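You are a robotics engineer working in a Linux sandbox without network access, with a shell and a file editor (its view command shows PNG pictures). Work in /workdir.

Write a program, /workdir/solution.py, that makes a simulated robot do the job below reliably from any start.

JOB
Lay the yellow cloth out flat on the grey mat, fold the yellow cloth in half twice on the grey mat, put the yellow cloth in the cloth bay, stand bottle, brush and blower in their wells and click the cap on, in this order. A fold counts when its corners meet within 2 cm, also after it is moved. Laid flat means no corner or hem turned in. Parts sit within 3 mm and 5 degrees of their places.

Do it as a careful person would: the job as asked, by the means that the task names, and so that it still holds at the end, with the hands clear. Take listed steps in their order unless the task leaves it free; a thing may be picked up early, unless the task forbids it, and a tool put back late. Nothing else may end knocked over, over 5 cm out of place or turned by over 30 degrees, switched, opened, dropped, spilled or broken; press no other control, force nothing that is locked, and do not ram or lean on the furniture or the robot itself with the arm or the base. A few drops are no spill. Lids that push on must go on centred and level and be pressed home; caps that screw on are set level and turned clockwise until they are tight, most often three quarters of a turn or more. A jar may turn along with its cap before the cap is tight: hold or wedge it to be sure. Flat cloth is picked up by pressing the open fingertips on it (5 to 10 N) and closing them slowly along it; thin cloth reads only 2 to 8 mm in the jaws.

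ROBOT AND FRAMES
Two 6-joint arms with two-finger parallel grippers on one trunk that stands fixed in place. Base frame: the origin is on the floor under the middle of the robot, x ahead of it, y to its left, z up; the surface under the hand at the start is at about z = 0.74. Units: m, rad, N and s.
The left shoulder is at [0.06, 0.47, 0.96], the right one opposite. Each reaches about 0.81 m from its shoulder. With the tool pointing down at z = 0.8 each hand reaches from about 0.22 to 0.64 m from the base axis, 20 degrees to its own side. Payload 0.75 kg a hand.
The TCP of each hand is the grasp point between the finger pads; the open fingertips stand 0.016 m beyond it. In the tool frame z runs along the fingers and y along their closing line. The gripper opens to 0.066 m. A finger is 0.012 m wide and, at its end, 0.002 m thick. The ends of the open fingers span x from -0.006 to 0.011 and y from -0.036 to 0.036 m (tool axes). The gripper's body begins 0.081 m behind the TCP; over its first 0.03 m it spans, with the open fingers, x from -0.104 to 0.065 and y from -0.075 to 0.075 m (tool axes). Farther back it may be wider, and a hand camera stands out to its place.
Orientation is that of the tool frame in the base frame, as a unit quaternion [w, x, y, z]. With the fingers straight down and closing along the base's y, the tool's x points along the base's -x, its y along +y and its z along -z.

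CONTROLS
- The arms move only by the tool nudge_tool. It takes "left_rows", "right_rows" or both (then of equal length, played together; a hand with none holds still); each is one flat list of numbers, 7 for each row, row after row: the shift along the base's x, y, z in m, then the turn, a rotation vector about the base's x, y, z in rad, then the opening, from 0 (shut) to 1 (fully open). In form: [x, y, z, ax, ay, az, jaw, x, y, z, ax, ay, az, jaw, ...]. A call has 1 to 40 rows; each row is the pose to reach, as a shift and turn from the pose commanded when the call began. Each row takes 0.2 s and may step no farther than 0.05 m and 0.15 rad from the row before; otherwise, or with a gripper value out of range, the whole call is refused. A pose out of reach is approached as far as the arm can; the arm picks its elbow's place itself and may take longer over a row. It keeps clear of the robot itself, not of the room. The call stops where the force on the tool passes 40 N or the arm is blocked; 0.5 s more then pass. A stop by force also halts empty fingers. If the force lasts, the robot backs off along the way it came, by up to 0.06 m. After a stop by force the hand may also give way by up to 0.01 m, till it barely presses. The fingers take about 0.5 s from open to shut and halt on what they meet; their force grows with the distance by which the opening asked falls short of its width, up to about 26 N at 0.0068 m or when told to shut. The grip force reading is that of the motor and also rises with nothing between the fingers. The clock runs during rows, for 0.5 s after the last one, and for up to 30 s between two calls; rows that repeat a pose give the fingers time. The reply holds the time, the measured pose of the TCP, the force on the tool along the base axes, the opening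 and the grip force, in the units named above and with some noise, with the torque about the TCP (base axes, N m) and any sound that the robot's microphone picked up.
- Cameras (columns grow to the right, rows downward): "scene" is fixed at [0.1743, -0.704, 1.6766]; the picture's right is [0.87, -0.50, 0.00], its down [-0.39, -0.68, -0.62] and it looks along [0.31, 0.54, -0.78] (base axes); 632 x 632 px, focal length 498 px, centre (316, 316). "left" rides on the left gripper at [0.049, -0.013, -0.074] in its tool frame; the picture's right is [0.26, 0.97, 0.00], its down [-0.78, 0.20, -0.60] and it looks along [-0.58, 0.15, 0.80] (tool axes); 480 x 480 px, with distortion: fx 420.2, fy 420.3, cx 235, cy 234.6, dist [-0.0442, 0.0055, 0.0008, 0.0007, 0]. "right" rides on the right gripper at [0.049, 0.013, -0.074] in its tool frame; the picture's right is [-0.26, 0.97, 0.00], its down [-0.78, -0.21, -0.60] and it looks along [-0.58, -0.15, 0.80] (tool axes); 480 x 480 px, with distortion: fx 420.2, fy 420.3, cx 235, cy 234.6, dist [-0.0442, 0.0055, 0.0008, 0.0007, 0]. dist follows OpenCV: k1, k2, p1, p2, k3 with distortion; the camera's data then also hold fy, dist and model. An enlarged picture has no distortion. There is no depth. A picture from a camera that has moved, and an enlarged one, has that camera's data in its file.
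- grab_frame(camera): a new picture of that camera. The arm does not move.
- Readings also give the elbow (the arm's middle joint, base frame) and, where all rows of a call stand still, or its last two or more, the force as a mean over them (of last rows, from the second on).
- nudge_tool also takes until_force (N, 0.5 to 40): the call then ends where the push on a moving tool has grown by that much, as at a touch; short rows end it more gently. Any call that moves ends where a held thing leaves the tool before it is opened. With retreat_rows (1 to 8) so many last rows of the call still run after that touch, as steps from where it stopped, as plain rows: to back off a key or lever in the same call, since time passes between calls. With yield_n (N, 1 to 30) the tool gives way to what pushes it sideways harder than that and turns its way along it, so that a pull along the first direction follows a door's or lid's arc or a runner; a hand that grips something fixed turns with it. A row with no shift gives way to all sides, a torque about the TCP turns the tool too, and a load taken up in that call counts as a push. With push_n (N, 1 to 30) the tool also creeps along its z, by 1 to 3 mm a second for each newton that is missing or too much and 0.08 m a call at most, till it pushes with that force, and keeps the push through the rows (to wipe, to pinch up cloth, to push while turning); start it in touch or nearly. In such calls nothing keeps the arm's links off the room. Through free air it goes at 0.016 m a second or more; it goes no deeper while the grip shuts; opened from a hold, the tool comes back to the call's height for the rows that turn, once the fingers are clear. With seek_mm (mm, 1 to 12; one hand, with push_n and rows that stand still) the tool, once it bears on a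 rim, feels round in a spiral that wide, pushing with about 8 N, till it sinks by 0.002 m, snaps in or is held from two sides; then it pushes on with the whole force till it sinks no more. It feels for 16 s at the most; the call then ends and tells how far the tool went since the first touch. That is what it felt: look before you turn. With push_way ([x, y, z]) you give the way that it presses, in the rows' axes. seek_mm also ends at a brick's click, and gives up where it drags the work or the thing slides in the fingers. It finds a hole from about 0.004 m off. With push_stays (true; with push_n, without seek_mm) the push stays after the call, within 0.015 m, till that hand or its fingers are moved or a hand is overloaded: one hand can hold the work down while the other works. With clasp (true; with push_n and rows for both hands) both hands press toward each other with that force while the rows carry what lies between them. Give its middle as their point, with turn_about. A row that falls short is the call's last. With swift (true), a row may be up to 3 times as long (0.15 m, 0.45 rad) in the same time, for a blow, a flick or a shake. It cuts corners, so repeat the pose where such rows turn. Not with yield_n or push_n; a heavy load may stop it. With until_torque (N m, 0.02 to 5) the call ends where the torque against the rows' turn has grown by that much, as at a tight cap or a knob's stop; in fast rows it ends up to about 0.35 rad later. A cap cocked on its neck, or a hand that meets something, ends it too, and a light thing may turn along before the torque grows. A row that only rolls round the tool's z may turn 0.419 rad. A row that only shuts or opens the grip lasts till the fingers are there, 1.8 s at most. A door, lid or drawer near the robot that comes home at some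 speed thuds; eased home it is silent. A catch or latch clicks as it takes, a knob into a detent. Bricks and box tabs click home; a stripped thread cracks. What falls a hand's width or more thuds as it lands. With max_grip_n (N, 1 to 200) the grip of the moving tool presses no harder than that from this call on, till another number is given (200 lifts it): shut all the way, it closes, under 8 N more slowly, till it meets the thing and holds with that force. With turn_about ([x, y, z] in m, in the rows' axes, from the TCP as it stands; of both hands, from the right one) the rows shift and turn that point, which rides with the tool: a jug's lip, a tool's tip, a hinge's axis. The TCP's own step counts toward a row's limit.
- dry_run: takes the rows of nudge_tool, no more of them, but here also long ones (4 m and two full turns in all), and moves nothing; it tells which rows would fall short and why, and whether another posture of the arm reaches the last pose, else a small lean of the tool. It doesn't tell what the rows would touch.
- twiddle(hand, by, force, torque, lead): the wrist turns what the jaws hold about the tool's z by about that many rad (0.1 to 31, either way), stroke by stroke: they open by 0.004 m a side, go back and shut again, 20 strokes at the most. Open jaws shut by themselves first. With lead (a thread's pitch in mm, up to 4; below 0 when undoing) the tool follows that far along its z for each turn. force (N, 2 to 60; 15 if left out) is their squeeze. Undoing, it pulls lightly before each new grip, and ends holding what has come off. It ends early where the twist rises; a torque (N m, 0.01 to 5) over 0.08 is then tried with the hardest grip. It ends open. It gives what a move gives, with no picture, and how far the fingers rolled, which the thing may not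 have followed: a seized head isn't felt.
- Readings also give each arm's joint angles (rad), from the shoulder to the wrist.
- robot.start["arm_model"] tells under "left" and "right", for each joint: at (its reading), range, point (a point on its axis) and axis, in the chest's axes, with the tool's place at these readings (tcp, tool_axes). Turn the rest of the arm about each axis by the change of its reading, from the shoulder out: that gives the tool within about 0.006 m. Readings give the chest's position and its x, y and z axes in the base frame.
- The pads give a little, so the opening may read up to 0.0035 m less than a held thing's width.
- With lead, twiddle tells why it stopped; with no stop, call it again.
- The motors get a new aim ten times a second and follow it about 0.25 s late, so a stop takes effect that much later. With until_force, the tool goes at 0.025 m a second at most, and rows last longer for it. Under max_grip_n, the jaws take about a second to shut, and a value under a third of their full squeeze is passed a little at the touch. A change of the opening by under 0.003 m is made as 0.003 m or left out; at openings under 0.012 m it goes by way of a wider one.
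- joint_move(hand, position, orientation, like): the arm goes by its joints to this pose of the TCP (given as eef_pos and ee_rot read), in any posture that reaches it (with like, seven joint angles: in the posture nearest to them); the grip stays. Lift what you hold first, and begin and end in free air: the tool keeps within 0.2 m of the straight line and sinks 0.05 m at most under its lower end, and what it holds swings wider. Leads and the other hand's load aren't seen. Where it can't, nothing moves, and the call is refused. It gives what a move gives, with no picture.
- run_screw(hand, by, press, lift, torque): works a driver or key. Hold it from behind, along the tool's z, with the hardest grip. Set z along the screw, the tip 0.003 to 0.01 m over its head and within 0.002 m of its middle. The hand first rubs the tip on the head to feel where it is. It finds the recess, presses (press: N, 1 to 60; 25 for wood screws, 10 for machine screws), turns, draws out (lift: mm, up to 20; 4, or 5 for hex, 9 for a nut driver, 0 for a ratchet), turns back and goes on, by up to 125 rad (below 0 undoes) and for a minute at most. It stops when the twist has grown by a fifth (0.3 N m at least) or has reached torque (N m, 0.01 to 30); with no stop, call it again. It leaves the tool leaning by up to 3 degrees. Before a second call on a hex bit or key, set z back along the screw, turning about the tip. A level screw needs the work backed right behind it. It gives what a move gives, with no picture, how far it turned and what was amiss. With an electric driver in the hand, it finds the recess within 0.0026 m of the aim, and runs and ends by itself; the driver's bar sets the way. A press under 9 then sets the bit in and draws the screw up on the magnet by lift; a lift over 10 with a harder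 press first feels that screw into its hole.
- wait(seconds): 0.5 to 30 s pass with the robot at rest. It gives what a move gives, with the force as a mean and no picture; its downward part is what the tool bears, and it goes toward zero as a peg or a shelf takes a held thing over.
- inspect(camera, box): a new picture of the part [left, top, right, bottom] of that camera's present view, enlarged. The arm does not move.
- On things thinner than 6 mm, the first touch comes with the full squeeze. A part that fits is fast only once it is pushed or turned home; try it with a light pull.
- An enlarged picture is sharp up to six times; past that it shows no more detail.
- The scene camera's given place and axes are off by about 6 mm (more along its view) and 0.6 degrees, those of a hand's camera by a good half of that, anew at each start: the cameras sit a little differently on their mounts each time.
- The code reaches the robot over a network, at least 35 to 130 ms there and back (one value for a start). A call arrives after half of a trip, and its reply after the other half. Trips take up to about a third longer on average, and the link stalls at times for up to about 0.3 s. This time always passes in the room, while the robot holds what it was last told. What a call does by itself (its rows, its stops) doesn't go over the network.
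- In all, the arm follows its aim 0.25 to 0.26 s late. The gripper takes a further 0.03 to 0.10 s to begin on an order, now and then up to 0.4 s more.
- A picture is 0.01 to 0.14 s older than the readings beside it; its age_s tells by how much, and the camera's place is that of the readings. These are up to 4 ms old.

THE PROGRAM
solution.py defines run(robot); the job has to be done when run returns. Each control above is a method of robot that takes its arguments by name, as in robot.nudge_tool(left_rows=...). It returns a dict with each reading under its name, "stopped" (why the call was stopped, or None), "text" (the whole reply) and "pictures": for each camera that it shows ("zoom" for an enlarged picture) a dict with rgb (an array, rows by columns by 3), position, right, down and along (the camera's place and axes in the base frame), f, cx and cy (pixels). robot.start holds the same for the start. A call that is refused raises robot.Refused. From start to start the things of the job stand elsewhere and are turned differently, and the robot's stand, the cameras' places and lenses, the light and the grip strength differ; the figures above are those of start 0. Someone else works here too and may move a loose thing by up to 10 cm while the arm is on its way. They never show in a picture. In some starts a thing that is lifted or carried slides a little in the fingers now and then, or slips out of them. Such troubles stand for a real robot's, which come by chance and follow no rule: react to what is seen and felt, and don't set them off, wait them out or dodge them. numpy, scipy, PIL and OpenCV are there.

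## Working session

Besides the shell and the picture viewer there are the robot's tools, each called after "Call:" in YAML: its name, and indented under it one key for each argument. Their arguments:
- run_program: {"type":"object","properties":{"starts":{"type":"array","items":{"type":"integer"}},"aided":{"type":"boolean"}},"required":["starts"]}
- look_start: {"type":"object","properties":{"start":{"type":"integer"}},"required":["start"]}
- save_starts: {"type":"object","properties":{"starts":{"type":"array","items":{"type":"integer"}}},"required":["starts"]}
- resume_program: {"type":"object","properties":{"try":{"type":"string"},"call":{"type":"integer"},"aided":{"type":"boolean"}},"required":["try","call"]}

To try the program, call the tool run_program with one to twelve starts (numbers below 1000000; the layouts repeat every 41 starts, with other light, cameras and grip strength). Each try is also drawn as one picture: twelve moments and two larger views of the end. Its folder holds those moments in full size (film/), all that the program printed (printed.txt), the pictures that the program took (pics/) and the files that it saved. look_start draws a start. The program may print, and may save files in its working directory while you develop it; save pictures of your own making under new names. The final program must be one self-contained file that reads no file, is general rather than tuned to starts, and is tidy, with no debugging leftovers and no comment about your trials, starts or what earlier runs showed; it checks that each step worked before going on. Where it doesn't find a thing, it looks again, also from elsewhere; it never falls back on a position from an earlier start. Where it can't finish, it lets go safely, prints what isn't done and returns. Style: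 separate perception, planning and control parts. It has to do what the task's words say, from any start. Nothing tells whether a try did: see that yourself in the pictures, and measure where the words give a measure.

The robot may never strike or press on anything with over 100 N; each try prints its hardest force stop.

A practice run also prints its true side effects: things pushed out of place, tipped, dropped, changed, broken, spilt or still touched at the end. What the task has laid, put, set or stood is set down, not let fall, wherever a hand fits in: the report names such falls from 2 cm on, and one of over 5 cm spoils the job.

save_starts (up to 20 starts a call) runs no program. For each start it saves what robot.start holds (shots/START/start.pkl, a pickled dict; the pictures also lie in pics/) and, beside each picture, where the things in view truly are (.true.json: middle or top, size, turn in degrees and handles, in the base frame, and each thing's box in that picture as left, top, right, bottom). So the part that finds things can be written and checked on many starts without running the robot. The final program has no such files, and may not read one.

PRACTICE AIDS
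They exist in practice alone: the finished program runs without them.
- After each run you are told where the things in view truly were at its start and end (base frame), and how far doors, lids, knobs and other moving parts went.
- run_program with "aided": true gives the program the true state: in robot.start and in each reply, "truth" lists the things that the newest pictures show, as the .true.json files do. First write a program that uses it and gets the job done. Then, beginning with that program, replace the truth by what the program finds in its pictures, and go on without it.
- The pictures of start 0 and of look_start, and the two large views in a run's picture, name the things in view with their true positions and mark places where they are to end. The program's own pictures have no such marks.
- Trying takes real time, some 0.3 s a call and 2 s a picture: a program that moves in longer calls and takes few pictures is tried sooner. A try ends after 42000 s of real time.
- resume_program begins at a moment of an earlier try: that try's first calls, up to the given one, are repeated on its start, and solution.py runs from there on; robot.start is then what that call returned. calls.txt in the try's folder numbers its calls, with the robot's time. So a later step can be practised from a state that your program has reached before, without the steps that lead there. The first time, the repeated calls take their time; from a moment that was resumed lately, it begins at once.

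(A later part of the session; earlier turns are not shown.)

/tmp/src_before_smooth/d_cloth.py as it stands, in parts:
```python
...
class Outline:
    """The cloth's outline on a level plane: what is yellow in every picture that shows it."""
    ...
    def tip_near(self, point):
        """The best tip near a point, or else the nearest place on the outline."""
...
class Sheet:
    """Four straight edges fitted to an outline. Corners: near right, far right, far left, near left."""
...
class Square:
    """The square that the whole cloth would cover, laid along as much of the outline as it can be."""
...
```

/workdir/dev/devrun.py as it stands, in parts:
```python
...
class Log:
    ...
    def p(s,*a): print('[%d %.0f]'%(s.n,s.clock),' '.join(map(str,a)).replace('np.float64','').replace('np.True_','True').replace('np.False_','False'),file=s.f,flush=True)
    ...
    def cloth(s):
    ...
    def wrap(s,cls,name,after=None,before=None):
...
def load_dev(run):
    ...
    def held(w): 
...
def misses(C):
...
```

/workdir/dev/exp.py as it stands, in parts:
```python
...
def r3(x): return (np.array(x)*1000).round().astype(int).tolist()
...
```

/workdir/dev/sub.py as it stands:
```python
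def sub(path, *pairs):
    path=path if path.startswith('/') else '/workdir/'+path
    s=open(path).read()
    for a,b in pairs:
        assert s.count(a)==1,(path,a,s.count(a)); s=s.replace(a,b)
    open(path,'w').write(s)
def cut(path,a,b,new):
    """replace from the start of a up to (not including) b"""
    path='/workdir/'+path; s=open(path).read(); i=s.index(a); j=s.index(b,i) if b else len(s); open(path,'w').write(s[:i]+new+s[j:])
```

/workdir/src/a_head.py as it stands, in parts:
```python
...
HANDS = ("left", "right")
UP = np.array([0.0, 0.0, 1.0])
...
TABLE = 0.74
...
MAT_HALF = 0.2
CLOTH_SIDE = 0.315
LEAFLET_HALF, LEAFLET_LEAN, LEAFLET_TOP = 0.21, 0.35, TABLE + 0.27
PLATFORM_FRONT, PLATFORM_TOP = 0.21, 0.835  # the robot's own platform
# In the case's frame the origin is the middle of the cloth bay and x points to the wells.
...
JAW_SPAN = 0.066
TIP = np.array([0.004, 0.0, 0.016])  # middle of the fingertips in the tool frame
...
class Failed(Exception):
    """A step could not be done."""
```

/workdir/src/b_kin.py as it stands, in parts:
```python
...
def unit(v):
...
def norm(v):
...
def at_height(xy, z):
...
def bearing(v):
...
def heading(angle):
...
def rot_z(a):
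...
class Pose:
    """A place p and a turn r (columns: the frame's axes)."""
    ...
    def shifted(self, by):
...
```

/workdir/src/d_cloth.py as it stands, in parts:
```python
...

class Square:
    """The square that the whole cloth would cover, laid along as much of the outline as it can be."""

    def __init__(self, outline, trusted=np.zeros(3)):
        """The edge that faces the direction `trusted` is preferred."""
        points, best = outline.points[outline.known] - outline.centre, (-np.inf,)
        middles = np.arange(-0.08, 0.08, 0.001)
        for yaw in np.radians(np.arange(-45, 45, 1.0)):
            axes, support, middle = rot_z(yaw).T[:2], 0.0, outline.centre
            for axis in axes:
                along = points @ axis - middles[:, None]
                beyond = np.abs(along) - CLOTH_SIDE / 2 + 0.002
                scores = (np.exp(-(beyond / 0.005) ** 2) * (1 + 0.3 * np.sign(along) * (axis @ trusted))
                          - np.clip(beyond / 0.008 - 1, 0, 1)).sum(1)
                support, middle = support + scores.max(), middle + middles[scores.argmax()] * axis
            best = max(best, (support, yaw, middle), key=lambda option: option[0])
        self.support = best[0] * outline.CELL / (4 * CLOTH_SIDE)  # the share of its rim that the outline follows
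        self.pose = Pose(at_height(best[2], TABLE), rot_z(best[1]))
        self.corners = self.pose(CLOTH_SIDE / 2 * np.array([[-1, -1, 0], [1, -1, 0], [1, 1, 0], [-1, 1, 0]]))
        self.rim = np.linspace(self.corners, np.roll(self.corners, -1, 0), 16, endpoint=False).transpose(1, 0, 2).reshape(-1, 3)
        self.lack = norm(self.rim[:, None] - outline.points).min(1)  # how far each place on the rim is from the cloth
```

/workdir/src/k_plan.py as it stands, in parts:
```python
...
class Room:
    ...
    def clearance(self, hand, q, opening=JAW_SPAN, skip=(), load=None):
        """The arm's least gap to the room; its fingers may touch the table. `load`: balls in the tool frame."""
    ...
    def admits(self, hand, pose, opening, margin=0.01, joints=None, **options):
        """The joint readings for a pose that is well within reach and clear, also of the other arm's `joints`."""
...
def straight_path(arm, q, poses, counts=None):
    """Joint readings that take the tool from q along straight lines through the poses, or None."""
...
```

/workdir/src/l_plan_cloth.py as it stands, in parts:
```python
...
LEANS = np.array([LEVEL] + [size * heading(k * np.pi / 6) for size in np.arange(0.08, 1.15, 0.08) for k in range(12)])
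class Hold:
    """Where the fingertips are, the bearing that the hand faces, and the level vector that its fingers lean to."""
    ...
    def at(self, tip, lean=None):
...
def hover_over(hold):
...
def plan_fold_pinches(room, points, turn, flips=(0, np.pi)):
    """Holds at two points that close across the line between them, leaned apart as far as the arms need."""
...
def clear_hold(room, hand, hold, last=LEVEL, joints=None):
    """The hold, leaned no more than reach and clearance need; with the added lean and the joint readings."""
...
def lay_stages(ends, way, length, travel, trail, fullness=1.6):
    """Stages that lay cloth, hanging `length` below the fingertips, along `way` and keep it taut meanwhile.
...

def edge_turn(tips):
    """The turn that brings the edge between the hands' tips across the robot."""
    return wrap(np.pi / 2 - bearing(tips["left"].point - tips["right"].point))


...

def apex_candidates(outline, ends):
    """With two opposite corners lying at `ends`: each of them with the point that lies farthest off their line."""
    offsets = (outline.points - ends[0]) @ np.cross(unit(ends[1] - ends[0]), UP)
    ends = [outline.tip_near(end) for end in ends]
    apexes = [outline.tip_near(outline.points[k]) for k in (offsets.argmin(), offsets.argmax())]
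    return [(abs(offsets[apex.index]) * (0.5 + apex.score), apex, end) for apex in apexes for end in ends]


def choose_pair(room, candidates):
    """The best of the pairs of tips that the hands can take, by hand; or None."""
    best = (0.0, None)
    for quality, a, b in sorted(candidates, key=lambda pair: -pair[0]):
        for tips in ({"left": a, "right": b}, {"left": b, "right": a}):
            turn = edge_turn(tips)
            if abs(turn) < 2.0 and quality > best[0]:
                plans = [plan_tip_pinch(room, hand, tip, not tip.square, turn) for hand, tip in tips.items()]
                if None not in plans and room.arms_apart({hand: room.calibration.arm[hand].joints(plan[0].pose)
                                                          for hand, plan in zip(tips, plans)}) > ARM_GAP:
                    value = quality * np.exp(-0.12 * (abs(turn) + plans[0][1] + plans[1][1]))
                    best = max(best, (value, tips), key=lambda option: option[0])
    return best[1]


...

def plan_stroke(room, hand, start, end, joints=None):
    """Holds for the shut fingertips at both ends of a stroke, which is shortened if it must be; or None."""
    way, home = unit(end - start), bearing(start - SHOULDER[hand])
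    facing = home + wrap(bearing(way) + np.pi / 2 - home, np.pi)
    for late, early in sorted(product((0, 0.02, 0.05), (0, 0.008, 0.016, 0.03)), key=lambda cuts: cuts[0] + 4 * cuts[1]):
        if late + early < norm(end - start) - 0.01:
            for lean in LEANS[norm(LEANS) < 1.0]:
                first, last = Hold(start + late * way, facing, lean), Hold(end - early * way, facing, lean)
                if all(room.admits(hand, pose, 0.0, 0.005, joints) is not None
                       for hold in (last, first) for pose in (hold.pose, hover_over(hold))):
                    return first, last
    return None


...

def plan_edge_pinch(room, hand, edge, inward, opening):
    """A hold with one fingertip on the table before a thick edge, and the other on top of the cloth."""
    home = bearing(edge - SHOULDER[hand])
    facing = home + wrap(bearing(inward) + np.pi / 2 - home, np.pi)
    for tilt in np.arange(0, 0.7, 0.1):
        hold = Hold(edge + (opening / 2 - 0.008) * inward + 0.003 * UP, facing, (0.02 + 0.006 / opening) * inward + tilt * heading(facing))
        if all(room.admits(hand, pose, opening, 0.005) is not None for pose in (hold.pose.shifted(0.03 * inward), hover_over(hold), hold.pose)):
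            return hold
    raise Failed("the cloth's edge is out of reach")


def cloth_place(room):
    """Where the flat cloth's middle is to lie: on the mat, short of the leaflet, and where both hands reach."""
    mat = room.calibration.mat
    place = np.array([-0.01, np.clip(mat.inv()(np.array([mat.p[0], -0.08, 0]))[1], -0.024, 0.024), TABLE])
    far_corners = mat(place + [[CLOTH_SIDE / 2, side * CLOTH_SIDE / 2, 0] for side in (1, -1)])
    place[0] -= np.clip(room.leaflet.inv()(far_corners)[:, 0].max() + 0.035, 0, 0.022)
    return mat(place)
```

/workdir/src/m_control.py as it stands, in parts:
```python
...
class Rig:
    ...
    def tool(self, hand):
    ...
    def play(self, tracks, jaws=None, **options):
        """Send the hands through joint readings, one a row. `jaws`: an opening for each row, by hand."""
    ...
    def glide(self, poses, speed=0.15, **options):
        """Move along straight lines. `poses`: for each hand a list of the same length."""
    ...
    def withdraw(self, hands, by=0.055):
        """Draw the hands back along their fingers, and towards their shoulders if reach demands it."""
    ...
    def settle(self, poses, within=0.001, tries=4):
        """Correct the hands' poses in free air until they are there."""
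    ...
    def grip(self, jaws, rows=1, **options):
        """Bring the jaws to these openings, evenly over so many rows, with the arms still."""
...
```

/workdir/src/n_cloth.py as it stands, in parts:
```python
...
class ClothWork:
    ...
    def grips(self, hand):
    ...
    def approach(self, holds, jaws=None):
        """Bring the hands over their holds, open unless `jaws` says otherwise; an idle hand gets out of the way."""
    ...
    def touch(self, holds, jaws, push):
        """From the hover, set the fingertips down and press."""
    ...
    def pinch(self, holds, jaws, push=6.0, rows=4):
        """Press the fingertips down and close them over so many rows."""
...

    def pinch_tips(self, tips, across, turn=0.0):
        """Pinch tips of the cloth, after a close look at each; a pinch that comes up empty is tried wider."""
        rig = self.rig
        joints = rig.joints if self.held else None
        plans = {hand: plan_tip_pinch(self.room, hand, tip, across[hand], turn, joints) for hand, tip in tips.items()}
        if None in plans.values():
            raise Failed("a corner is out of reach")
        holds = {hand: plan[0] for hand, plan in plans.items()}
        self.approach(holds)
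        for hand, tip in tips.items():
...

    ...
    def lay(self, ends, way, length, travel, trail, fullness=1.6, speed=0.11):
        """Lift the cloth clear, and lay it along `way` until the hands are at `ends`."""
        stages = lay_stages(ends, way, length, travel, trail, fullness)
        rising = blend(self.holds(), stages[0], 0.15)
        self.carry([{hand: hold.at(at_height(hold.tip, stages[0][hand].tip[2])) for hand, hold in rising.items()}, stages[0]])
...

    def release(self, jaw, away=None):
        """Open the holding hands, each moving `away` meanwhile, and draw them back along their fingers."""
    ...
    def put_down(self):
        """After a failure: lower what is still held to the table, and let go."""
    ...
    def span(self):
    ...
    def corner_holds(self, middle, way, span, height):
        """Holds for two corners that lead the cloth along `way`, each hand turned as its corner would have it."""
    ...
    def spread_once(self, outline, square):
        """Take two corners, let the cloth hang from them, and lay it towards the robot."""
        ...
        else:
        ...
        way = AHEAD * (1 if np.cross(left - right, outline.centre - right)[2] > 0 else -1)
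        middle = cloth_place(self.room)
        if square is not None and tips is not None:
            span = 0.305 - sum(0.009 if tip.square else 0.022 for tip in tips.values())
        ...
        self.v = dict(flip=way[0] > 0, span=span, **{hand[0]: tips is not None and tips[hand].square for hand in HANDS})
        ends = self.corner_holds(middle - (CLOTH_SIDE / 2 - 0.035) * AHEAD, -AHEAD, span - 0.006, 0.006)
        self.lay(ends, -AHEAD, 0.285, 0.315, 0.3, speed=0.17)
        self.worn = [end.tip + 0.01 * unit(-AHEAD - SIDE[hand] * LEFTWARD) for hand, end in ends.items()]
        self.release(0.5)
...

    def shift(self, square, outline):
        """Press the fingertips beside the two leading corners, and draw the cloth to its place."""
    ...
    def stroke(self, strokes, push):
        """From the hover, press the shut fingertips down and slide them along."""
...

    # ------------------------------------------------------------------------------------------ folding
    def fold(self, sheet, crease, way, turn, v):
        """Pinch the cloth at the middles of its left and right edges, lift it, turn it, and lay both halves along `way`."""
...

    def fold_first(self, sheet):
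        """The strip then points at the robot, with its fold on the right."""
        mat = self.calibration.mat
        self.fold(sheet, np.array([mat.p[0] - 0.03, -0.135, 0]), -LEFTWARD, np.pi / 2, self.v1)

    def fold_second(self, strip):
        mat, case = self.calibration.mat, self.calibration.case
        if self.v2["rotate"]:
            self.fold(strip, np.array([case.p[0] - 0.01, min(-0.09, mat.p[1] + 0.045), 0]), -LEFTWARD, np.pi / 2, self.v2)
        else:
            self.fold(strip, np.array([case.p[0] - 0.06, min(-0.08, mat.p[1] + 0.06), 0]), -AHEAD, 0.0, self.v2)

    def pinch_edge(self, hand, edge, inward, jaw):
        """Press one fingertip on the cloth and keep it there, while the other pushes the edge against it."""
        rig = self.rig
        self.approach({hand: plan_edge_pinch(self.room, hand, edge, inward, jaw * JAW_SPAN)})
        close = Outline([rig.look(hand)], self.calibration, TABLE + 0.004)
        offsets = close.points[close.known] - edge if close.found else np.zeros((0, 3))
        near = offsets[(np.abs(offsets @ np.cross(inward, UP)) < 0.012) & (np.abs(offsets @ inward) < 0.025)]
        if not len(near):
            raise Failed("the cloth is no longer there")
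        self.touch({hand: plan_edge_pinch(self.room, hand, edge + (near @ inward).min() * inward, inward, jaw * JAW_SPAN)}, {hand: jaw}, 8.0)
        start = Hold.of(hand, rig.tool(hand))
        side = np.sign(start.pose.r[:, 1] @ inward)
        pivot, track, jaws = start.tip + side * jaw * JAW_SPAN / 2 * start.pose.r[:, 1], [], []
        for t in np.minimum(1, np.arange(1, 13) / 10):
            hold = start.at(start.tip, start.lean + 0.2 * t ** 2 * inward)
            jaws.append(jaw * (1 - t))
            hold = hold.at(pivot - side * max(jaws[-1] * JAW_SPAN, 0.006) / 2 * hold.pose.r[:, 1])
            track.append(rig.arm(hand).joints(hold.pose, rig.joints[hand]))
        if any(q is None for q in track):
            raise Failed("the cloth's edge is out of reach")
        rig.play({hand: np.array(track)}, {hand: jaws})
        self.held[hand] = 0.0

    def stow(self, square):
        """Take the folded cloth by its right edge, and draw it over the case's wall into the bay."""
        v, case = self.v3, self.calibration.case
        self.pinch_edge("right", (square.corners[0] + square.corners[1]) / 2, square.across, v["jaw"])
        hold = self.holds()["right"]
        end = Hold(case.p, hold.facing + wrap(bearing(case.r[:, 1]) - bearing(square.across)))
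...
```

View /tmp/a.png

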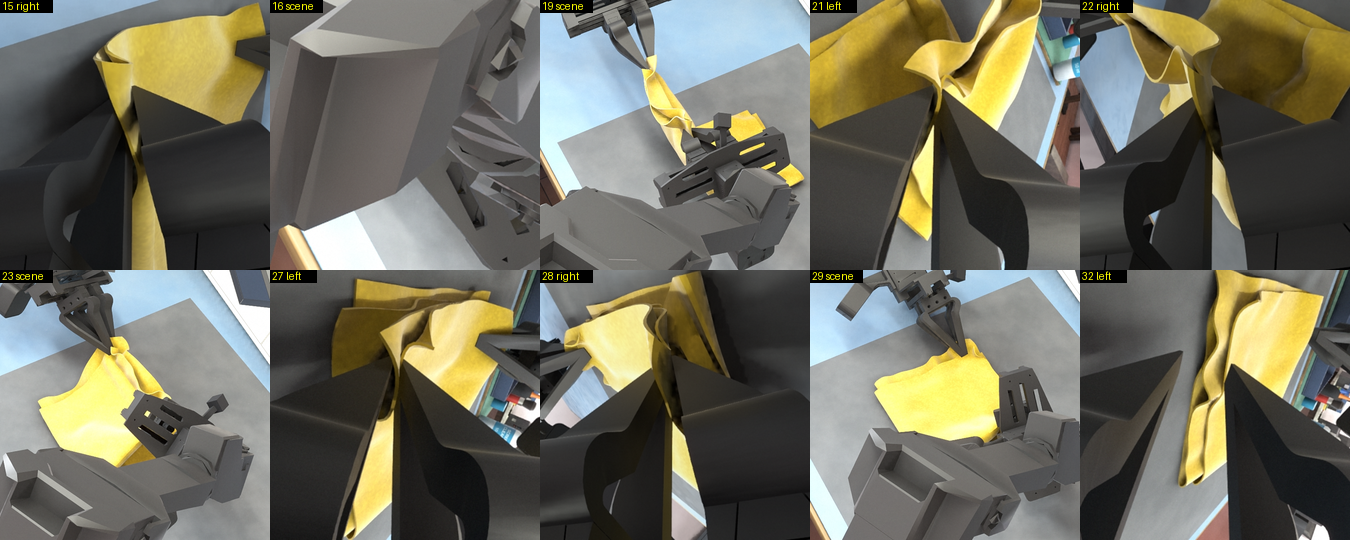

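```bash
cd /workdir/dev; cp -r ../src /tmp/src_046; python - <<'E'
from sub import *
cut('src/d_cloth.py','class Square:',None,'''class Square:
    """What the whole cloth would cover, laid along as much of the outline as it can be; it may be a little skew.

    Corners: near right, far right, far left, near left. The rim has 16 places from each corner on."""

    def __init__(self, outline, trusted=np.zeros(3)):
        """The edge that faces the direction `trusted` is preferred."""
        points, middles = outline.points[outline.known] - outline.centre, np.arange(-0.08, 0.08, 0.001)

        def two_edges(angle):
            along = points @ heading(angle) - middles[:, None]
            beyond = np.abs(along) - CLOTH_SIDE / 2 + 0.002
            scores = (np.exp(-(beyond / 0.005) ** 2) * (1 + 0.3 * np.sign(along) * (heading(angle) @ trusted))
                      - np.clip(beyond / 0.008 - 1, 0, 1)).sum(1)
            return scores.max(), angle, middles[scores.argmax()]
        yaw = max(np.radians(np.arange(-45, 45, 1.5)), key=lambda angle: two_edges(angle)[0] + two_edges(angle + np.pi / 2)[0])
        scores, angles, offsets = np.transpose([max(two_edges(yaw + quarter + more) for more in np.radians(np.arange(-5, 5.1, 0.25)))
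                                                for quarter in (0, np.pi / 2)])
        self.support = scores.sum() * outline.CELL / (4 * CLOTH_SIDE)  # the share of its rim that the outline follows
        signs = np.array([[-1, -1], [1, -1], [1, 1], [-1, 1]])
        self.corners = outline.centre + at_height((offsets + CLOTH_SIDE / 2 * signs) @ np.linalg.inv([heading(a)[:2] for a in angles]).T, 0)
        self.corners[:, 2] = TABLE
        self.pose = Pose(self.corners.mean(0), rot_z(angles.mean() - np.pi / 4))
        self.skew = angles[1] - angles[0] - np.pi / 2  # above zero, the near right and far left corners are too far apart
        self.rim = np.linspace(self.corners, np.roll(self.corners, -1, 0), 16, endpoint=False).transpose(1, 0, 2).reshape(-1, 3)
        self.lack = norm(self.rim[:, None] - outline.points).min(1)  # how far each place on the rim is from the cloth

    def faults(self, allowed):
        """The corners, and the worst place of each edge between them, where cloth is lacking."""
        edges = [first + 3 + self.lack[first + 3:first + 14].argmax() for first in (0, 16, 32, 48)]
        return ([place for place in (0, 16, 32, 48) if self.lack[place] > allowed + 0.001]
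                + [place for place in edges if self.lack[place] > allowed and 3 < place % 16 < 13])

    def outward(self, place):
        corner = 16 * (place // 16)
        return unit((self.rim[place] if place == corner else self.rim[corner + 8]) - self.pose.p)
''')
cut('src/l_plan_cloth.py','def apex_candidates','def choose_pair','''def apex_candidates(outline, ends):
    """With two opposite corners lying at `ends`: each of them with the point that lies farthest off their line."""
    offsets = (outline.points - ends[0]) @ np.cross(unit(ends[1] - ends[0]), UP)
    ends = [outline.tip_near(end) for end in ends]
    apexes = [outline.tip_near(outline.points[k]) for k in (offsets.argmin(), offsets.argmax()) if abs(offsets[k]) > 0.06]
    return [(abs(offsets[apex.index]) * (0.5 + apex.score) * (0.5 + end.score), apex, end)
            for apex in apexes for end in ends if 0.15 < norm(apex.point - end.point) < 0.345]


''')
cut('src/l_plan_cloth.py','def plan_stroke','def plan_edge_pinch','''def plan_stroke(room, hand, start, end):
    """Holds for the shut fingertips at both ends of a stroke; or None."""
    home = bearing(start - SHOULDER[hand])
    facing = home + wrap(bearing(end - start) + np.pi / 2 - home, np.pi)
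    for lean in LEANS[norm(LEANS) < 0.9]:
        first, last = Hold(start, facing, lean), Hold(end, facing, lean)
        if all(room.admits(hand, pose, 0.0, 0.005) is not None for hold in (last, first) for pose in (hold.pose, hover_over(hold))):
            return first, last
    return None


def stroke_start(outline, square, corner):
    """Where a fingertip has a firm hold on the cloth beside a corner."""
    return outline.points[norm(outline.points - square.corners[corner]).argmin()] - 0.028 * square.outward(16 * corner)


def plan_drag(room, outline, square, way):
    """Strokes beside the two leading corners that draw the cloth, squared up, ahead (way 1) or back (-1) as far as it may go."""
    mat = room.calibration.mat
    for short in np.arange(0, 0.08, 0.01):
        middle = cloth_place(room, way) - short * way * mat.r[:, 0]
        strokes = {}
        for hand, corner in zip(HANDS, (2, 1) if way > 0 else (3, 0)):
            start = stroke_start(outline, square, corner)
            goal = middle + mat.r @ [way * CLOTH_SIDE / 2, -SIDE[hand] * (CLOTH_SIDE / 2 + 0.001), 0]
            strokes[hand] = plan_stroke(room, hand, start, goal + mat.r @ square.pose.r.T @ (start - square.corners[corner]))
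        if None not in strokes.values():
            return strokes
    raise Failed("the cloth's corners are out of reach")


def plan_unskew(room, outline, square):
    """Strokes that draw the two corners of the shorter diagonal apart."""
    length = 0.004 + 0.45 * CLOTH_SIDE * abs(square.skew)
    strokes = {hand: plan_stroke(room, hand, start, start + length * square.outward(16 * corner))
               for hand, corner in zip(HANDS, (3, 1) if square.skew > 0 else (2, 0)) for start in [stroke_start(outline, square, corner)]}
    if None in strokes.values():
        raise Failed("the cloth's corners are out of reach")
    return strokes


def plan_plough(room, hand, square, place, joints=None):
    """A hold from which one fingertip can sweep out to a place on the rim while the other holds the cloth; or None."""
    out = square.outward(place)
    start = square.rim[place] - np.clip(2 * square.lack[place] + 0.024, 0.056, 0.09) * out
    home = bearing(start - SHOULDER[hand])
    facing = home + wrap(bearing(out) + np.pi / 2 - home, np.pi)
    for tilt in sorted(np.arange(-0.5, 0.9, 0.1), key=abs):
        first = Hold(start, facing, tilt * heading(facing))
        last = first.at(start + JAW_SPAN / 2 * out)
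        if all(room.admits(hand, pose, opening, 0.005, joints) is not None
               for hold, opening in ((last, JAW_SPAN), (first, 0.0)) for pose in (hold.pose, hover_over(hold))):
            return first
    return None


class Clamp:
    """A hand that comes from the side, for a grip on the cloth's two faces.

    The fingers lean by `lean` to the bearing `azimuth`; with `roll` at a quarter turn, one is over the other."""

    def __init__(self, tip, azimuth, lean, roll):
        self.tip, self.azimuth, self.lean, self.roll = tip, azimuth, lean, roll
        self.pose = Hold(tip, azimuth + roll, lean * heading(azimuth)).pose

    @staticmethod
    def of(hand, pose):
        hold = Hold.of(hand, pose)
        return Clamp(hold.tip, bearing(hold.lean), norm(hold.lean), wrap(hold.facing - bearing(hold.lean)))


class Scoop:
    """The way of a clamp's lower fingertip in under an edge, near the end of a strip that runs along `way`."""

    def __init__(self, edge, inward, way, opening, depth, lean=0.8, slant=0.15):
        self.edge, self.inward, self.way, self.opening, self.depth = edge, inward, way, opening, depth
        self.lean, self.along = lean, np.cos(slant) * inward - np.sin(slant) * way

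    def pose(self, depth, height):
        """With the lower fingertip so far inside the edge, and so high over the table."""
        upper = np.cos(self.lean) * self.along + np.sin(self.lean) * UP
        tip = at_height(self.edge + depth * self.inward, TABLE + height) + (self.opening / 2 + 0.002) * upper
        return Clamp(tip, bearing(self.along), self.lean, np.sign(np.cross(self.inward, self.way)[2]) * np.pi / 2).pose

    @property
    def hover(self):
        return self.pose(-0.025, 0.035)


def plan_scoop(room, hand, *place):
    """The scoop with the first lean and slant that the arm can make."""
    for slant, lean in product((0.15, 0.0, 0.3, -0.15, -0.3), (0.8, 0.7)):
        scoop = Scoop(*place, lean, slant)
        if all(room.admits(hand, pose, scoop.opening, 0.0) is not None
               for pose in (scoop.pose(-0.016, 0.003), scoop.pose(scoop.depth, 0.003), scoop.hover)):
            return scoop
    raise Failed("the cloth's edge is out of reach")


def flip_poses(first, last, count=16):
    """Poses on a high arc from one clamp to another, rolling over on the way."""
    poses = []
    for t in np.arange(1, count + 1) / count:
        cosine, sine = np.cos(np.pi * t), abs(np.sin(np.pi * t))
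        along, high = 0.5 - 0.5 * np.sign(cosine) * abs(cosine) ** 1.54, sine ** 1.54
        rolled = 0.5 + 0.5 * np.sign(2 * t - 1) * abs(2 * t - 1) ** 1.3
        poses.append(Clamp(first.tip + along * (last.tip - first.tip) + (0.5 * high * norm(last.tip - first.tip) + 0.006 * sine) * UP,
                           first.azimuth + along * wrap(last.azimuth - first.azimuth),
                           first.lean + t * (last.lean - first.lean) + 0.3 * high, first.roll + rolled * (last.roll - first.roll)).pose)
    return poses


def plan_flip(room, hand, q, tip, scoop):
    """Poses that take a clamp from the joint readings q to `tip` and turn it over, as fully as the arm can; or None."""
    arm = room.calibration.arm[hand]
    first = Clamp.of(hand, arm.tool(q))
    options = product(np.arange(-0.1, 0.75, 0.1), (0.75, 0.85, 0.95, 1.05), np.arange(0, 0.75, 0.1))
    for slant, lean, short in sorted(options, key=lambda how: abs(how[0] - 0.15) + 0.5 * abs(how[1] - 0.85) + 0.8 * how[2]):
        last = Clamp(tip, bearing(np.cos(slant) * scoop.inward + np.sin(slant) * scoop.way), lean,
                     first.roll + np.sign(first.roll) * (np.pi - short))
        end = arm.joints(last.pose)
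        if end is None or abs(end[5]) > 2.85 or arm.joints(last.pose.shifted(0.015 * unit(at_height(tip - SHOULDER[hand], 0)))) is None:
            continue
        if room.clearance(hand, end, 0.02) > 0.003:
            poses = flip_poses(first, last)
            path = straight_path(arm, q, poses)
            if path is not None and min(room.clearance(hand, step, 0.003) for step in path[::2]) > 0:
                return poses
    return None


''')
cut('src/l_plan_cloth.py','def cloth_place',None,'''def room_ahead(room, ys, gap):
    """How far ahead cloth may come at these places across the robot, with a gap to the leaflet."""
    normal, foot = room.leaflet.r[:, 0], room.leaflet.p
    return min(foot[0] - (gap + (y - foot[1]) * normal[1]) / normal[0] for y in ys)


def cloth_place(room, way):
    """The farthest (way 1) or nearest (-1) place for the flat cloth's middle: on the mat, and where both hands reach."""
    mat = room.calibration.mat
    y = np.clip(-0.07, mat.p[1] - 0.028, mat.p[1] + 0.028)
    far = min(mat.p[0] + 0.032, room_ahead(room, y + CLOTH_SIDE / 2 * np.array([1, -1]), 0.025) - CLOTH_SIDE / 2)
    return np.array([max(far, mat.p[0] - 0.038) if way > 0 else max(mat.p[0] - 0.036, min(0.405, far)), y, TABLE])


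def strip_place(room):
    """Where the middle of the first fold is to lie, for the strip to be on the mat and both its ends in reach."""
    mat = room.calibration.mat
    y = min(-0.135, mat.p[1] + 0.035)
    x = min(0.44, room_ahead(room, (y, y + CLOTH_SIDE / 2), 0.035) - CLOTH_SIDE / 2)
    return np.array([max(x, mat.p[0] - 0.04), y, TABLE])
''')
sub('src/l_plan_cloth.py',('''def edge_turn(tips):''','''def can_hold(room, holds):
    try:
        return all(clear_hold(room, hand, hold) for hand, hold in holds.items())
    except Failed:
        return False


def edge_turn(tips):'''))
sub('src/n_cloth.py',
('''        stages = lay_stages(ends, way, length, travel, trail, fullness)
''','''        for less in np.arange(0, 0.12, 0.015):
            stages = lay_stages(ends, way, length, travel - less, trail, fullness)
            if can_hold(self.room, stages[0]):
                break
'''),
('''        middle = cloth_place(self.room)
''','''        middle = cloth_place(self.room, -1)
'''),
('''        ends = self.corner_holds(middle - (CLOTH_SIDE / 2 - 0.035) * AHEAD, -AHEAD, span - 0.006, 0.006)
        self.lay(ends, -AHEAD, 0.285, 0.315, 0.3, speed=0.17)
''','''        near = max(self.calibration.mat.p[0] - 0.205, 0.258)
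        ends = self.corner_holds(np.array([near, middle[1], 0]), -AHEAD, span - 0.006, 0.006)
        travel = min(self.travel, room_ahead(self.room, [end.tip[1] for end in ends.values()], 0.01) - near)
        self.lay(ends, -AHEAD, 0.285, travel, 0.3, self.fullness, 0.15)
'''))
cut('src/n_cloth.py','    def shift(self, square, outline):','    # ------------------------------------------------------------------------------------------ folding','''    def stroke(self, strokes):
        """Press the shut fingertips down and slide them along."""
        rig = self.rig
        firsts, shut = {hand: first for hand, (first, _) in strokes.items()}, {hand: 0.0 for hand in strokes}
        self.approach(firsts, shut)
        self.touch(firsts, shut, 5.0)
        rig.glide({hand: [last.at(at_height(last.tip, rig.tip(hand)[2])).pose] for hand, (_, last) in strokes.items()},
                  0.05, push_n=5.0, push_way=[0, 0, -1])
        rig.glide({hand: [rig.tool(hand).shifted(0.015 * UP), hover_over(last)] for hand, (_, last) in strokes.items()}, 0.1)

    def draw(self, outline, square, way):
        """Draw the cloth over the mat. That pulls out its pleats, and unrolls what is turned under at its trailing end."""
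        self.stroke(plan_drag(self.room, outline, square, way))
        self.worn = [point + cloth_place(self.room, way) - square.pose.p for point in self.worn]
        self.middle = cloth_place(self.room, way)

    def unskew(self, outline, square):
        self.stroke(plan_unskew(self.room, outline, square))

    def plough(self, square, places):
        """Sweep what is turned over at these places on the rim outwards."""
        rig, places = self.rig, sorted(places, key=lambda place: -square.lack[place])
        while places:
            holds, outs, joints = {}, {}, None
            for place in list(places):
                hand = HANDS[int(square.rim[place][1] < square.pose.p[1])]
                hold = None if hand in holds else plan_plough(self.room, hand, square, place, joints)
                if hold or not holds:
                    places.remove(place)
                if hold:
                    holds[hand], outs[hand] = hold, square.outward(place)
                    joints = {**rig.joints, hand: rig.arm(hand).joints(hold.pose)}
            if holds:
                self.approach(holds, {hand: 0.0 for hand in holds})
                self.touch(holds, {hand: 0.0 for hand in holds}, 5.0)
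                self.slide_jaws({hand: -out for hand, out in outs.items()}, 1.0, 8, lean=-self.plough_lean)
                rig.shift({hand: [0.035 * UP, 0.02 * UP] for hand in holds}, 0.08)

    def on_mat(self, points):
        return np.abs(self.calibration.mat.inv()(points)[:, :2]).max() < MAT_HALF

    def spread(self):
        """Lay the cloth and tidy it, again and again, until it is flat on the mat. Gives its outline."""
        steps, way, trailing = [], 1, 0
        for _ in range(self.rounds):
            outline = self.outline()
            square = Square(outline, way * AHEAD) if outline.area > 0.62 * CLOTH_SIDE ** 2 else None
            square = square if square is not None and square.support > 0.3 else None
            try:
                if square is None or len(steps) >= 9 or square.support < 0.42 or square.lack.max() > (0.06 if steps else 0.11):
                    steps, way, trailing = [], 1, 0
                    self.spread_once(outline, square)
                    continue
                faults = square.faults(0.007 + 0.0006 * len(steps))
                ends = {place: np.sign(square.rim[place][0] - square.pose.p[0]) for place in faults}
                if trailing in ends.values():
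                    steps.append("plough")
                    self.plough(square, [place for place in faults if ends[place] == trailing])
                    trailing = 0
                elif faults or not self.on_mat(square.corners):
                    way = -ends[max(faults, key=lambda place: square.lack[place])] if faults and steps else 1
                    way = way if way * (cloth_place(self.room, way) - square.pose.p)[0] > 0.015 else -way
                    steps.append("draw")
                    self.draw(outline, square, way)
                    trailing = -way
                elif abs(square.skew) > 0.021 and steps.count("unskew") < 3:
                    steps.append("unskew")
                    self.unskew(outline, square)
                else:
                    return outline
            except Failed as trouble:
                print("spreading:", trouble)
                self.put_down()
        raise Failed("the cloth does not lie flat")

''')
cut('src/n_cloth.py','    def fold(self, sheet','    def pinch_edge','''    def fold_first(self, sheet):
        """Pinch the cloth at the middles of its left and right edges, lift it, turn it, and lay both halves down together.

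        The strip then points at the robot, with its fold on the right."""
        near_right, far_right, far_left, near_left = sheet.corners
        edges = {"left": (near_left + far_left) / 2, "right": (near_right + far_right) / 2}
        points = {hand: edge + SIDE[hand] * 0.011 * sheet.across + self.lead * sheet.ahead for hand, edge in edges.items()}
        holds = plan_fold_pinches(self.room, points, np.pi / 2)
        self.approach(holds)
        self.pinch(holds, {hand: 0.55 for hand in HANDS})
        self.rig.shift({hand: [0.012 * UP] for hand in HANDS}, 0.02)
        if not all(self.grips(hand) for hand in holds):
            raise Failed("a pinch came up empty")
        crease, turn = strip_place(self.room), wrap(np.pi - bearing(points["left"] - points["right"]))
        ends = {hand: Hold(crease + SIDE[hand] * self.span() / 2 * AHEAD + 0.008 * UP, hold.facing + turn) for hand, hold in holds.items()}
        self.lay(ends, -LEFTWARD, 0.142, 0.175, 0.45, 1.8)
        self.release(0.2, {hand: -0.004 * LEFTWARD for hand in HANDS})
        self.middle = crease + 0.065 * LEFTWARD

    def scoop(self, hand, scoop):
        """From the hover, feel for the mat, skim over it in under the edge, and shut the upper finger on the cloth."""
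        rig, floor = self.rig, 0.0
        rig.glide({hand: [scoop.pose(-0.016, 0.012)]}, 0.08)
        for _ in range(2):
            aim = floor - 0.003
            rig.glide({hand: [scoop.pose(-0.016, aim)]}, 0.04)
            floor = rig.tip(hand)[2] - scoop.pose(0, 0)(TIP)[2]
            if floor > aim + 0.0015:
                break
        for depth in (-0.013, scoop.depth / 2, scoop.depth):
            rig.glide({hand: [scoop.pose(depth, floor + 0.001)]}, 0.03)
        self.slide_jaws({hand: -scoop.inward}, 0.0, 4, still=2, rise=0.003)
        self.held[hand] = 0.0

    def take_near_end(self, strip):
        """Clamp the strip's near end between the fingers, from both sides. Gives the scoops.

        The open side lies too flat for that, so the right hand first gathers it into an arch."""
        rig, way, across = self.rig, strip.ahead, strip.across
        spare = np.clip(2 * (strip.sides[3] - STRIP_WIDTH), 0, 0.012)  # how far one layer may lie short of the other
        scoops = {"left": plan_scoop(self.room, "left", strip.corners[3] + 0.029 * way, -across, way, 0.03 + spare, 0.013 + spare),
                  "right": plan_scoop(self.room, "right", strip.corners[0] + 0.02 * way, across, way, 0.034, 0.026)}
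        helper = Hold(scoops["left"].edge - (0.04 + spare) * across, bearing(across), 0.45 * across)
        jaws = {hand: scoop.opening / JAW_SPAN for hand, scoop in scoops.items()}
        rig.travel({"left": rig.arm("left").joints(scoops["left"].hover), "right": rig.arm("right").joints(hover_over(helper))},
                   hold=1, jaws={**jaws, "right": 0.76})
        self.touch({"right": helper}, {"right": 0.76}, 6.0)
        rig.grip({"right": 0.545}, 3)
        self.scoop("left", scoops["left"])
        rig.shift({"right": [0.006 * UP]}, 0.03)
        rig.grip({"right": 0.76})
        rig.withdraw(["right"])
        rig.shift({"left": [0.008 * UP]}, 0.03)
        rig.travel({"right": rig.arm("right").joints(scoops["right"].hover)}, hold=1, jaws=jaws)
        self.scoop("right", scoops["right"])
        rig.shift({hand: [0.008 * UP] for hand in HANDS}, 0.05)
        if not all(self.grips(hand) for hand in HANDS):
            raise Failed("a clamp came up empty")
        return scoops

    def fold_second(self, strip):
        """Turn the strip's near end over on to its far end."""
        rig, way = self.rig, strip.ahead
        scoops = self.take_near_end(strip)
        tips = {hand: at_height(strip.corners[far] - ((scoop.edge - strip.corners[near]) @ way - self.beyond) * way
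                                + (scoop.depth - self.wider) * scoop.inward, TABLE + self.high)
                for hand, near, far in (("left", 3, 2), ("right", 0, 1)) for scoop in [scoops[hand]]}
        flips = {hand: plan_flip(self.room, hand, rig.joints[hand], tips[hand], scoops[hand]) for hand in HANDS}
        if None in flips.values():
            raise Failed("the strip's far end is out of reach")
        rig.glide({hand: poses[:13] for hand, poses in flips.items()}, 0.1)
        moved = self.far_end_shift(strip, flips)
        rig.glide({hand: [pose.shifted(moved) for pose in poses[13:]] for hand, poses in flips.items()}, 0.06)
        rig.settle({hand: poses[-1].shifted(moved) for hand, poses in flips.items()}, 0.002, 2)
        self.let_out(scoops)
        self.middle = strip.centre + CLOTH_SIDE / 4 * way

    def far_end_shift(self, strip, flips):
        return LEVEL

    def let_out(self, scoops):
        """Open the clamps a little, and draw them out sideways."""
        rig, self.held = self.rig, {}
        self.slide_jaws({hand: -scoop.inward for hand, scoop in scoops.items()}, 0.3, 3)
        rig.shift({hand: [0.006 * UP - (scoop.depth + 0.018) * unit(at_height(rig.tool(hand).r[:, 2], 0))]
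                   for hand, scoop in scoops.items()}, 0.04)
        rig.withdraw(HANDS, 0.04)

''')
sub('src/n_cloth.py',
('''    def pinch_tips(self''','''    def slide_jaws(self, stays, jaw, rows, still=1, rise=0.0, lean=0.0):
        """Open or shut the jaws while one finger keeps its place: the one on the side `stays`, by hand.

        Meanwhile that finger rises by `rise`, and the hand leans towards it by `lean`."""
        rig, tracks, jaws = self.rig, {}, {}
        times = np.minimum(1, np.arange(1, rows + still + 1) / rows)
        for hand, way in stays.items():
            start, first = Hold.of(hand, rig.tool(hand)), max(rig.jaw[hand], rig.opening[hand] / JAW_SPAN)
            side = np.sign(start.pose.r[:, 1] @ way)
            pivot = start.tip + side * max(first * JAW_SPAN, 0.003) / 2 * start.pose.r[:, 1]
            tracks[hand], jaws[hand] = [], first + times * (jaw - first)
            for t, opening in zip(times, jaws[hand] * JAW_SPAN):
                hold = start.at(start.tip, start.lean + lean * t ** 2 * way)
                hold = hold.at(pivot + t ** 2 * rise * UP - side * max(opening, 0.003) / 2 * hold.pose.r[:, 1])
                tracks[hand].append(rig.arm(hand).joints(hold.pose, rig.joints[hand]))
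            if any(q is None for q in tracks[hand]):
                raise Failed("the cloth is out of reach")
        rig.play({hand: np.array(track) for hand, track in tracks.items()}, jaws)

    def pinch_tips(self'''),
('''case = self.v3, self.calibration.case''','''case = dict(jaw=0.8, low=0.05), self.room.case'''))
cut('src/n_cloth.py','        start = Hold.of(hand, rig.tool(hand))\n        side = np.sign(start.pose.r[:, 1] @ inward)','        self.held[hand] = 0.0\n\n    def stow','        self.slide_jaws({hand: inward}, 0.0, 10, still=2, lean=0.2)\n')
sub('src/a_head.py',('CLOTH_SIDE = 0.315\n','CLOTH_SIDE = 0.315\nSTRIP_WIDTH = 0.153  # of the cloth folded once\n'))
E
python - <<'E'
import sys,re; sys.path.insert(0,'/workdir/dev')
from devrun import *
for r in sorted(glob.glob('/workdir/runs/029_*')):
    D=load_dev(r.split('/')[-1]); row=[]
    for E in D['events']:
        o=Outline.__new__(Outline); o.__dict__.update(points=E['points'],known=E['known'],centre=E['centre'],area=E['area']); C=E['C']
        if E['stage']=='f1' and .45<E['open']<.6: sh=Sheet(o); row.append(('strip',r3(sh.sides),sorted(misses(C))[:2]))
        if E['stage']=='spread' and E['open']>.94:
            q=Square(o,AHEAD); K=C[[norm(C-c).argmin() for c in q.corners]]
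            row.append((E['open'],r3(q.lack[::16]),r3(norm((K-q.corners)[:,:2])),r3(K[:,2]-TABLE),round(float(np.degrees(q.skew)),1),round(float(np.degrees((norm(K[0]-K[2])-norm(K[1]-K[3]))/.315/1.414)),1),[int(x) for x in q.faults(.007)]))
    for x in row: print(r[-2:],*x)
E
```

```text
11 0.96 [23, 6, 11, 6] [21, 4, 10, 4] [4, 3, 2, 1] -1.5 -4.4 [0, 32]
11 0.96 [7, 2, 6, 3] [5, 2, 5, 2] [5, 4, 2, 1] -0.8 -1.5 []
11 strip [316, 173, 325, 151] [16, 29]
13 0.95 [4, 0, 5, 11] [2, 5, 4, 10] [5, 7, 2, 1] 2.5 3.7 [48]
13 strip [319, 172, 325, 158] [26, 27]
16 0.95 [13, 4, 6, 7] [12, 4, 5, 6] [13, 1, 2, 2] 1.2 0.2 [0, 56]
16 strip [319, 160, 314, 152] [17, 25]
24 0.95 [10, 11, 5, 27] [7, 16, 6, 24] [8, 8, 7, 10] -1.0 2.5 [0, 16, 48, 25, 52]
24 strip [317, 170, 316, 157] [21, 29]
t3 0.95 [23, 4, 9, 19] [30, 4, 15, 21] [18, 2, 3, 19] 0.3 -2.2 [0, 32, 48, 57]
t3 strip [323, 188, 317, 150] [37, 42]
32 0.98 [18, 2, 3, 10] [23, 1, 6, 7] [19, 4, 12, 8] 0.8 -1.6 [0, 48]
32 0.95 [25, 3, 6, 5] [28, 8, 7, 3] [17, 6, 12, 7] 2.2 -1.7 [0]
32 strip [315, 169, 321, 163] [23, 30]
36 strip [321, 143, 311, 161] [17, 24]
37 strip [318, 179, 321, 145] [24, 37]
t7 strip [312, 173, 318, 145] [26, 36]
```

```bash
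cd /workdir; ls; wc -l src/*.py dev/*.py; ls queue; ls runs | tail -5
```

```text
dev
pics
queue
runs
shots
solution.py
src
start0
    57 src/a_head.py
   180 src/b_kin.py
   458 src/c_calib.py
   179 src/d_cloth.py
   353 src/e_parts.py
   155 src/k_plan.py
   349 src/l_plan_cloth.py
   111 src/l_plan_parts.py
   221 src/m_control.py
   453 src/n_cloth.py
   273 src/o_parts.py
    49 src/p_survey.py
   103 dev/base.py
    22 dev/corners.py
   123 dev/devrun.py
    92 dev/edges.py
   196 dev/exp.py
    18 dev/job029.py
   120 dev/jobs.py
    21 dev/lib.py
    52 dev/mock.py
    16 dev/montage.py
    14 dev/pdata.py
     6 dev/pics.py
    14 dev/runner.py
    29 dev/sheet.py
    11 dev/shots.py
     5 dev/show.py
     9 dev/sub.py
    17 dev/summ.py
    16 dev/t_c.py
    17 dev/t_cal.py
    23 dev/t_cloth.py
    19 dev/t_f1.py
     8 dev/t_f2.py
    12 dev/t_find.py
    57 dev/t_fing.py
    20 dev/t_fit.py
    43 dev/t_geo.py
    23 dev/t_hand.py
    14 dev/t_hand2.py
    18 dev/t_hand3.py
    23 dev/t_kin.py
    46 dev/t_kin2.py
    28 dev/t_kin3.py
    14 dev/t_lay.py
    22 dev/t_p2.py
    26 dev/t_parts.py
    29 dev/t_pplan.py
    19 dev/t_rel.py
    23 dev/t_sag.py
    12 dev/t_sq.py
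    20 dev/t_st.py
    19 dev/vis.py
  4257 total
2_a.py.taken
all.py
046_start29
046_start31
046_start34
046_start40
046_start5
```

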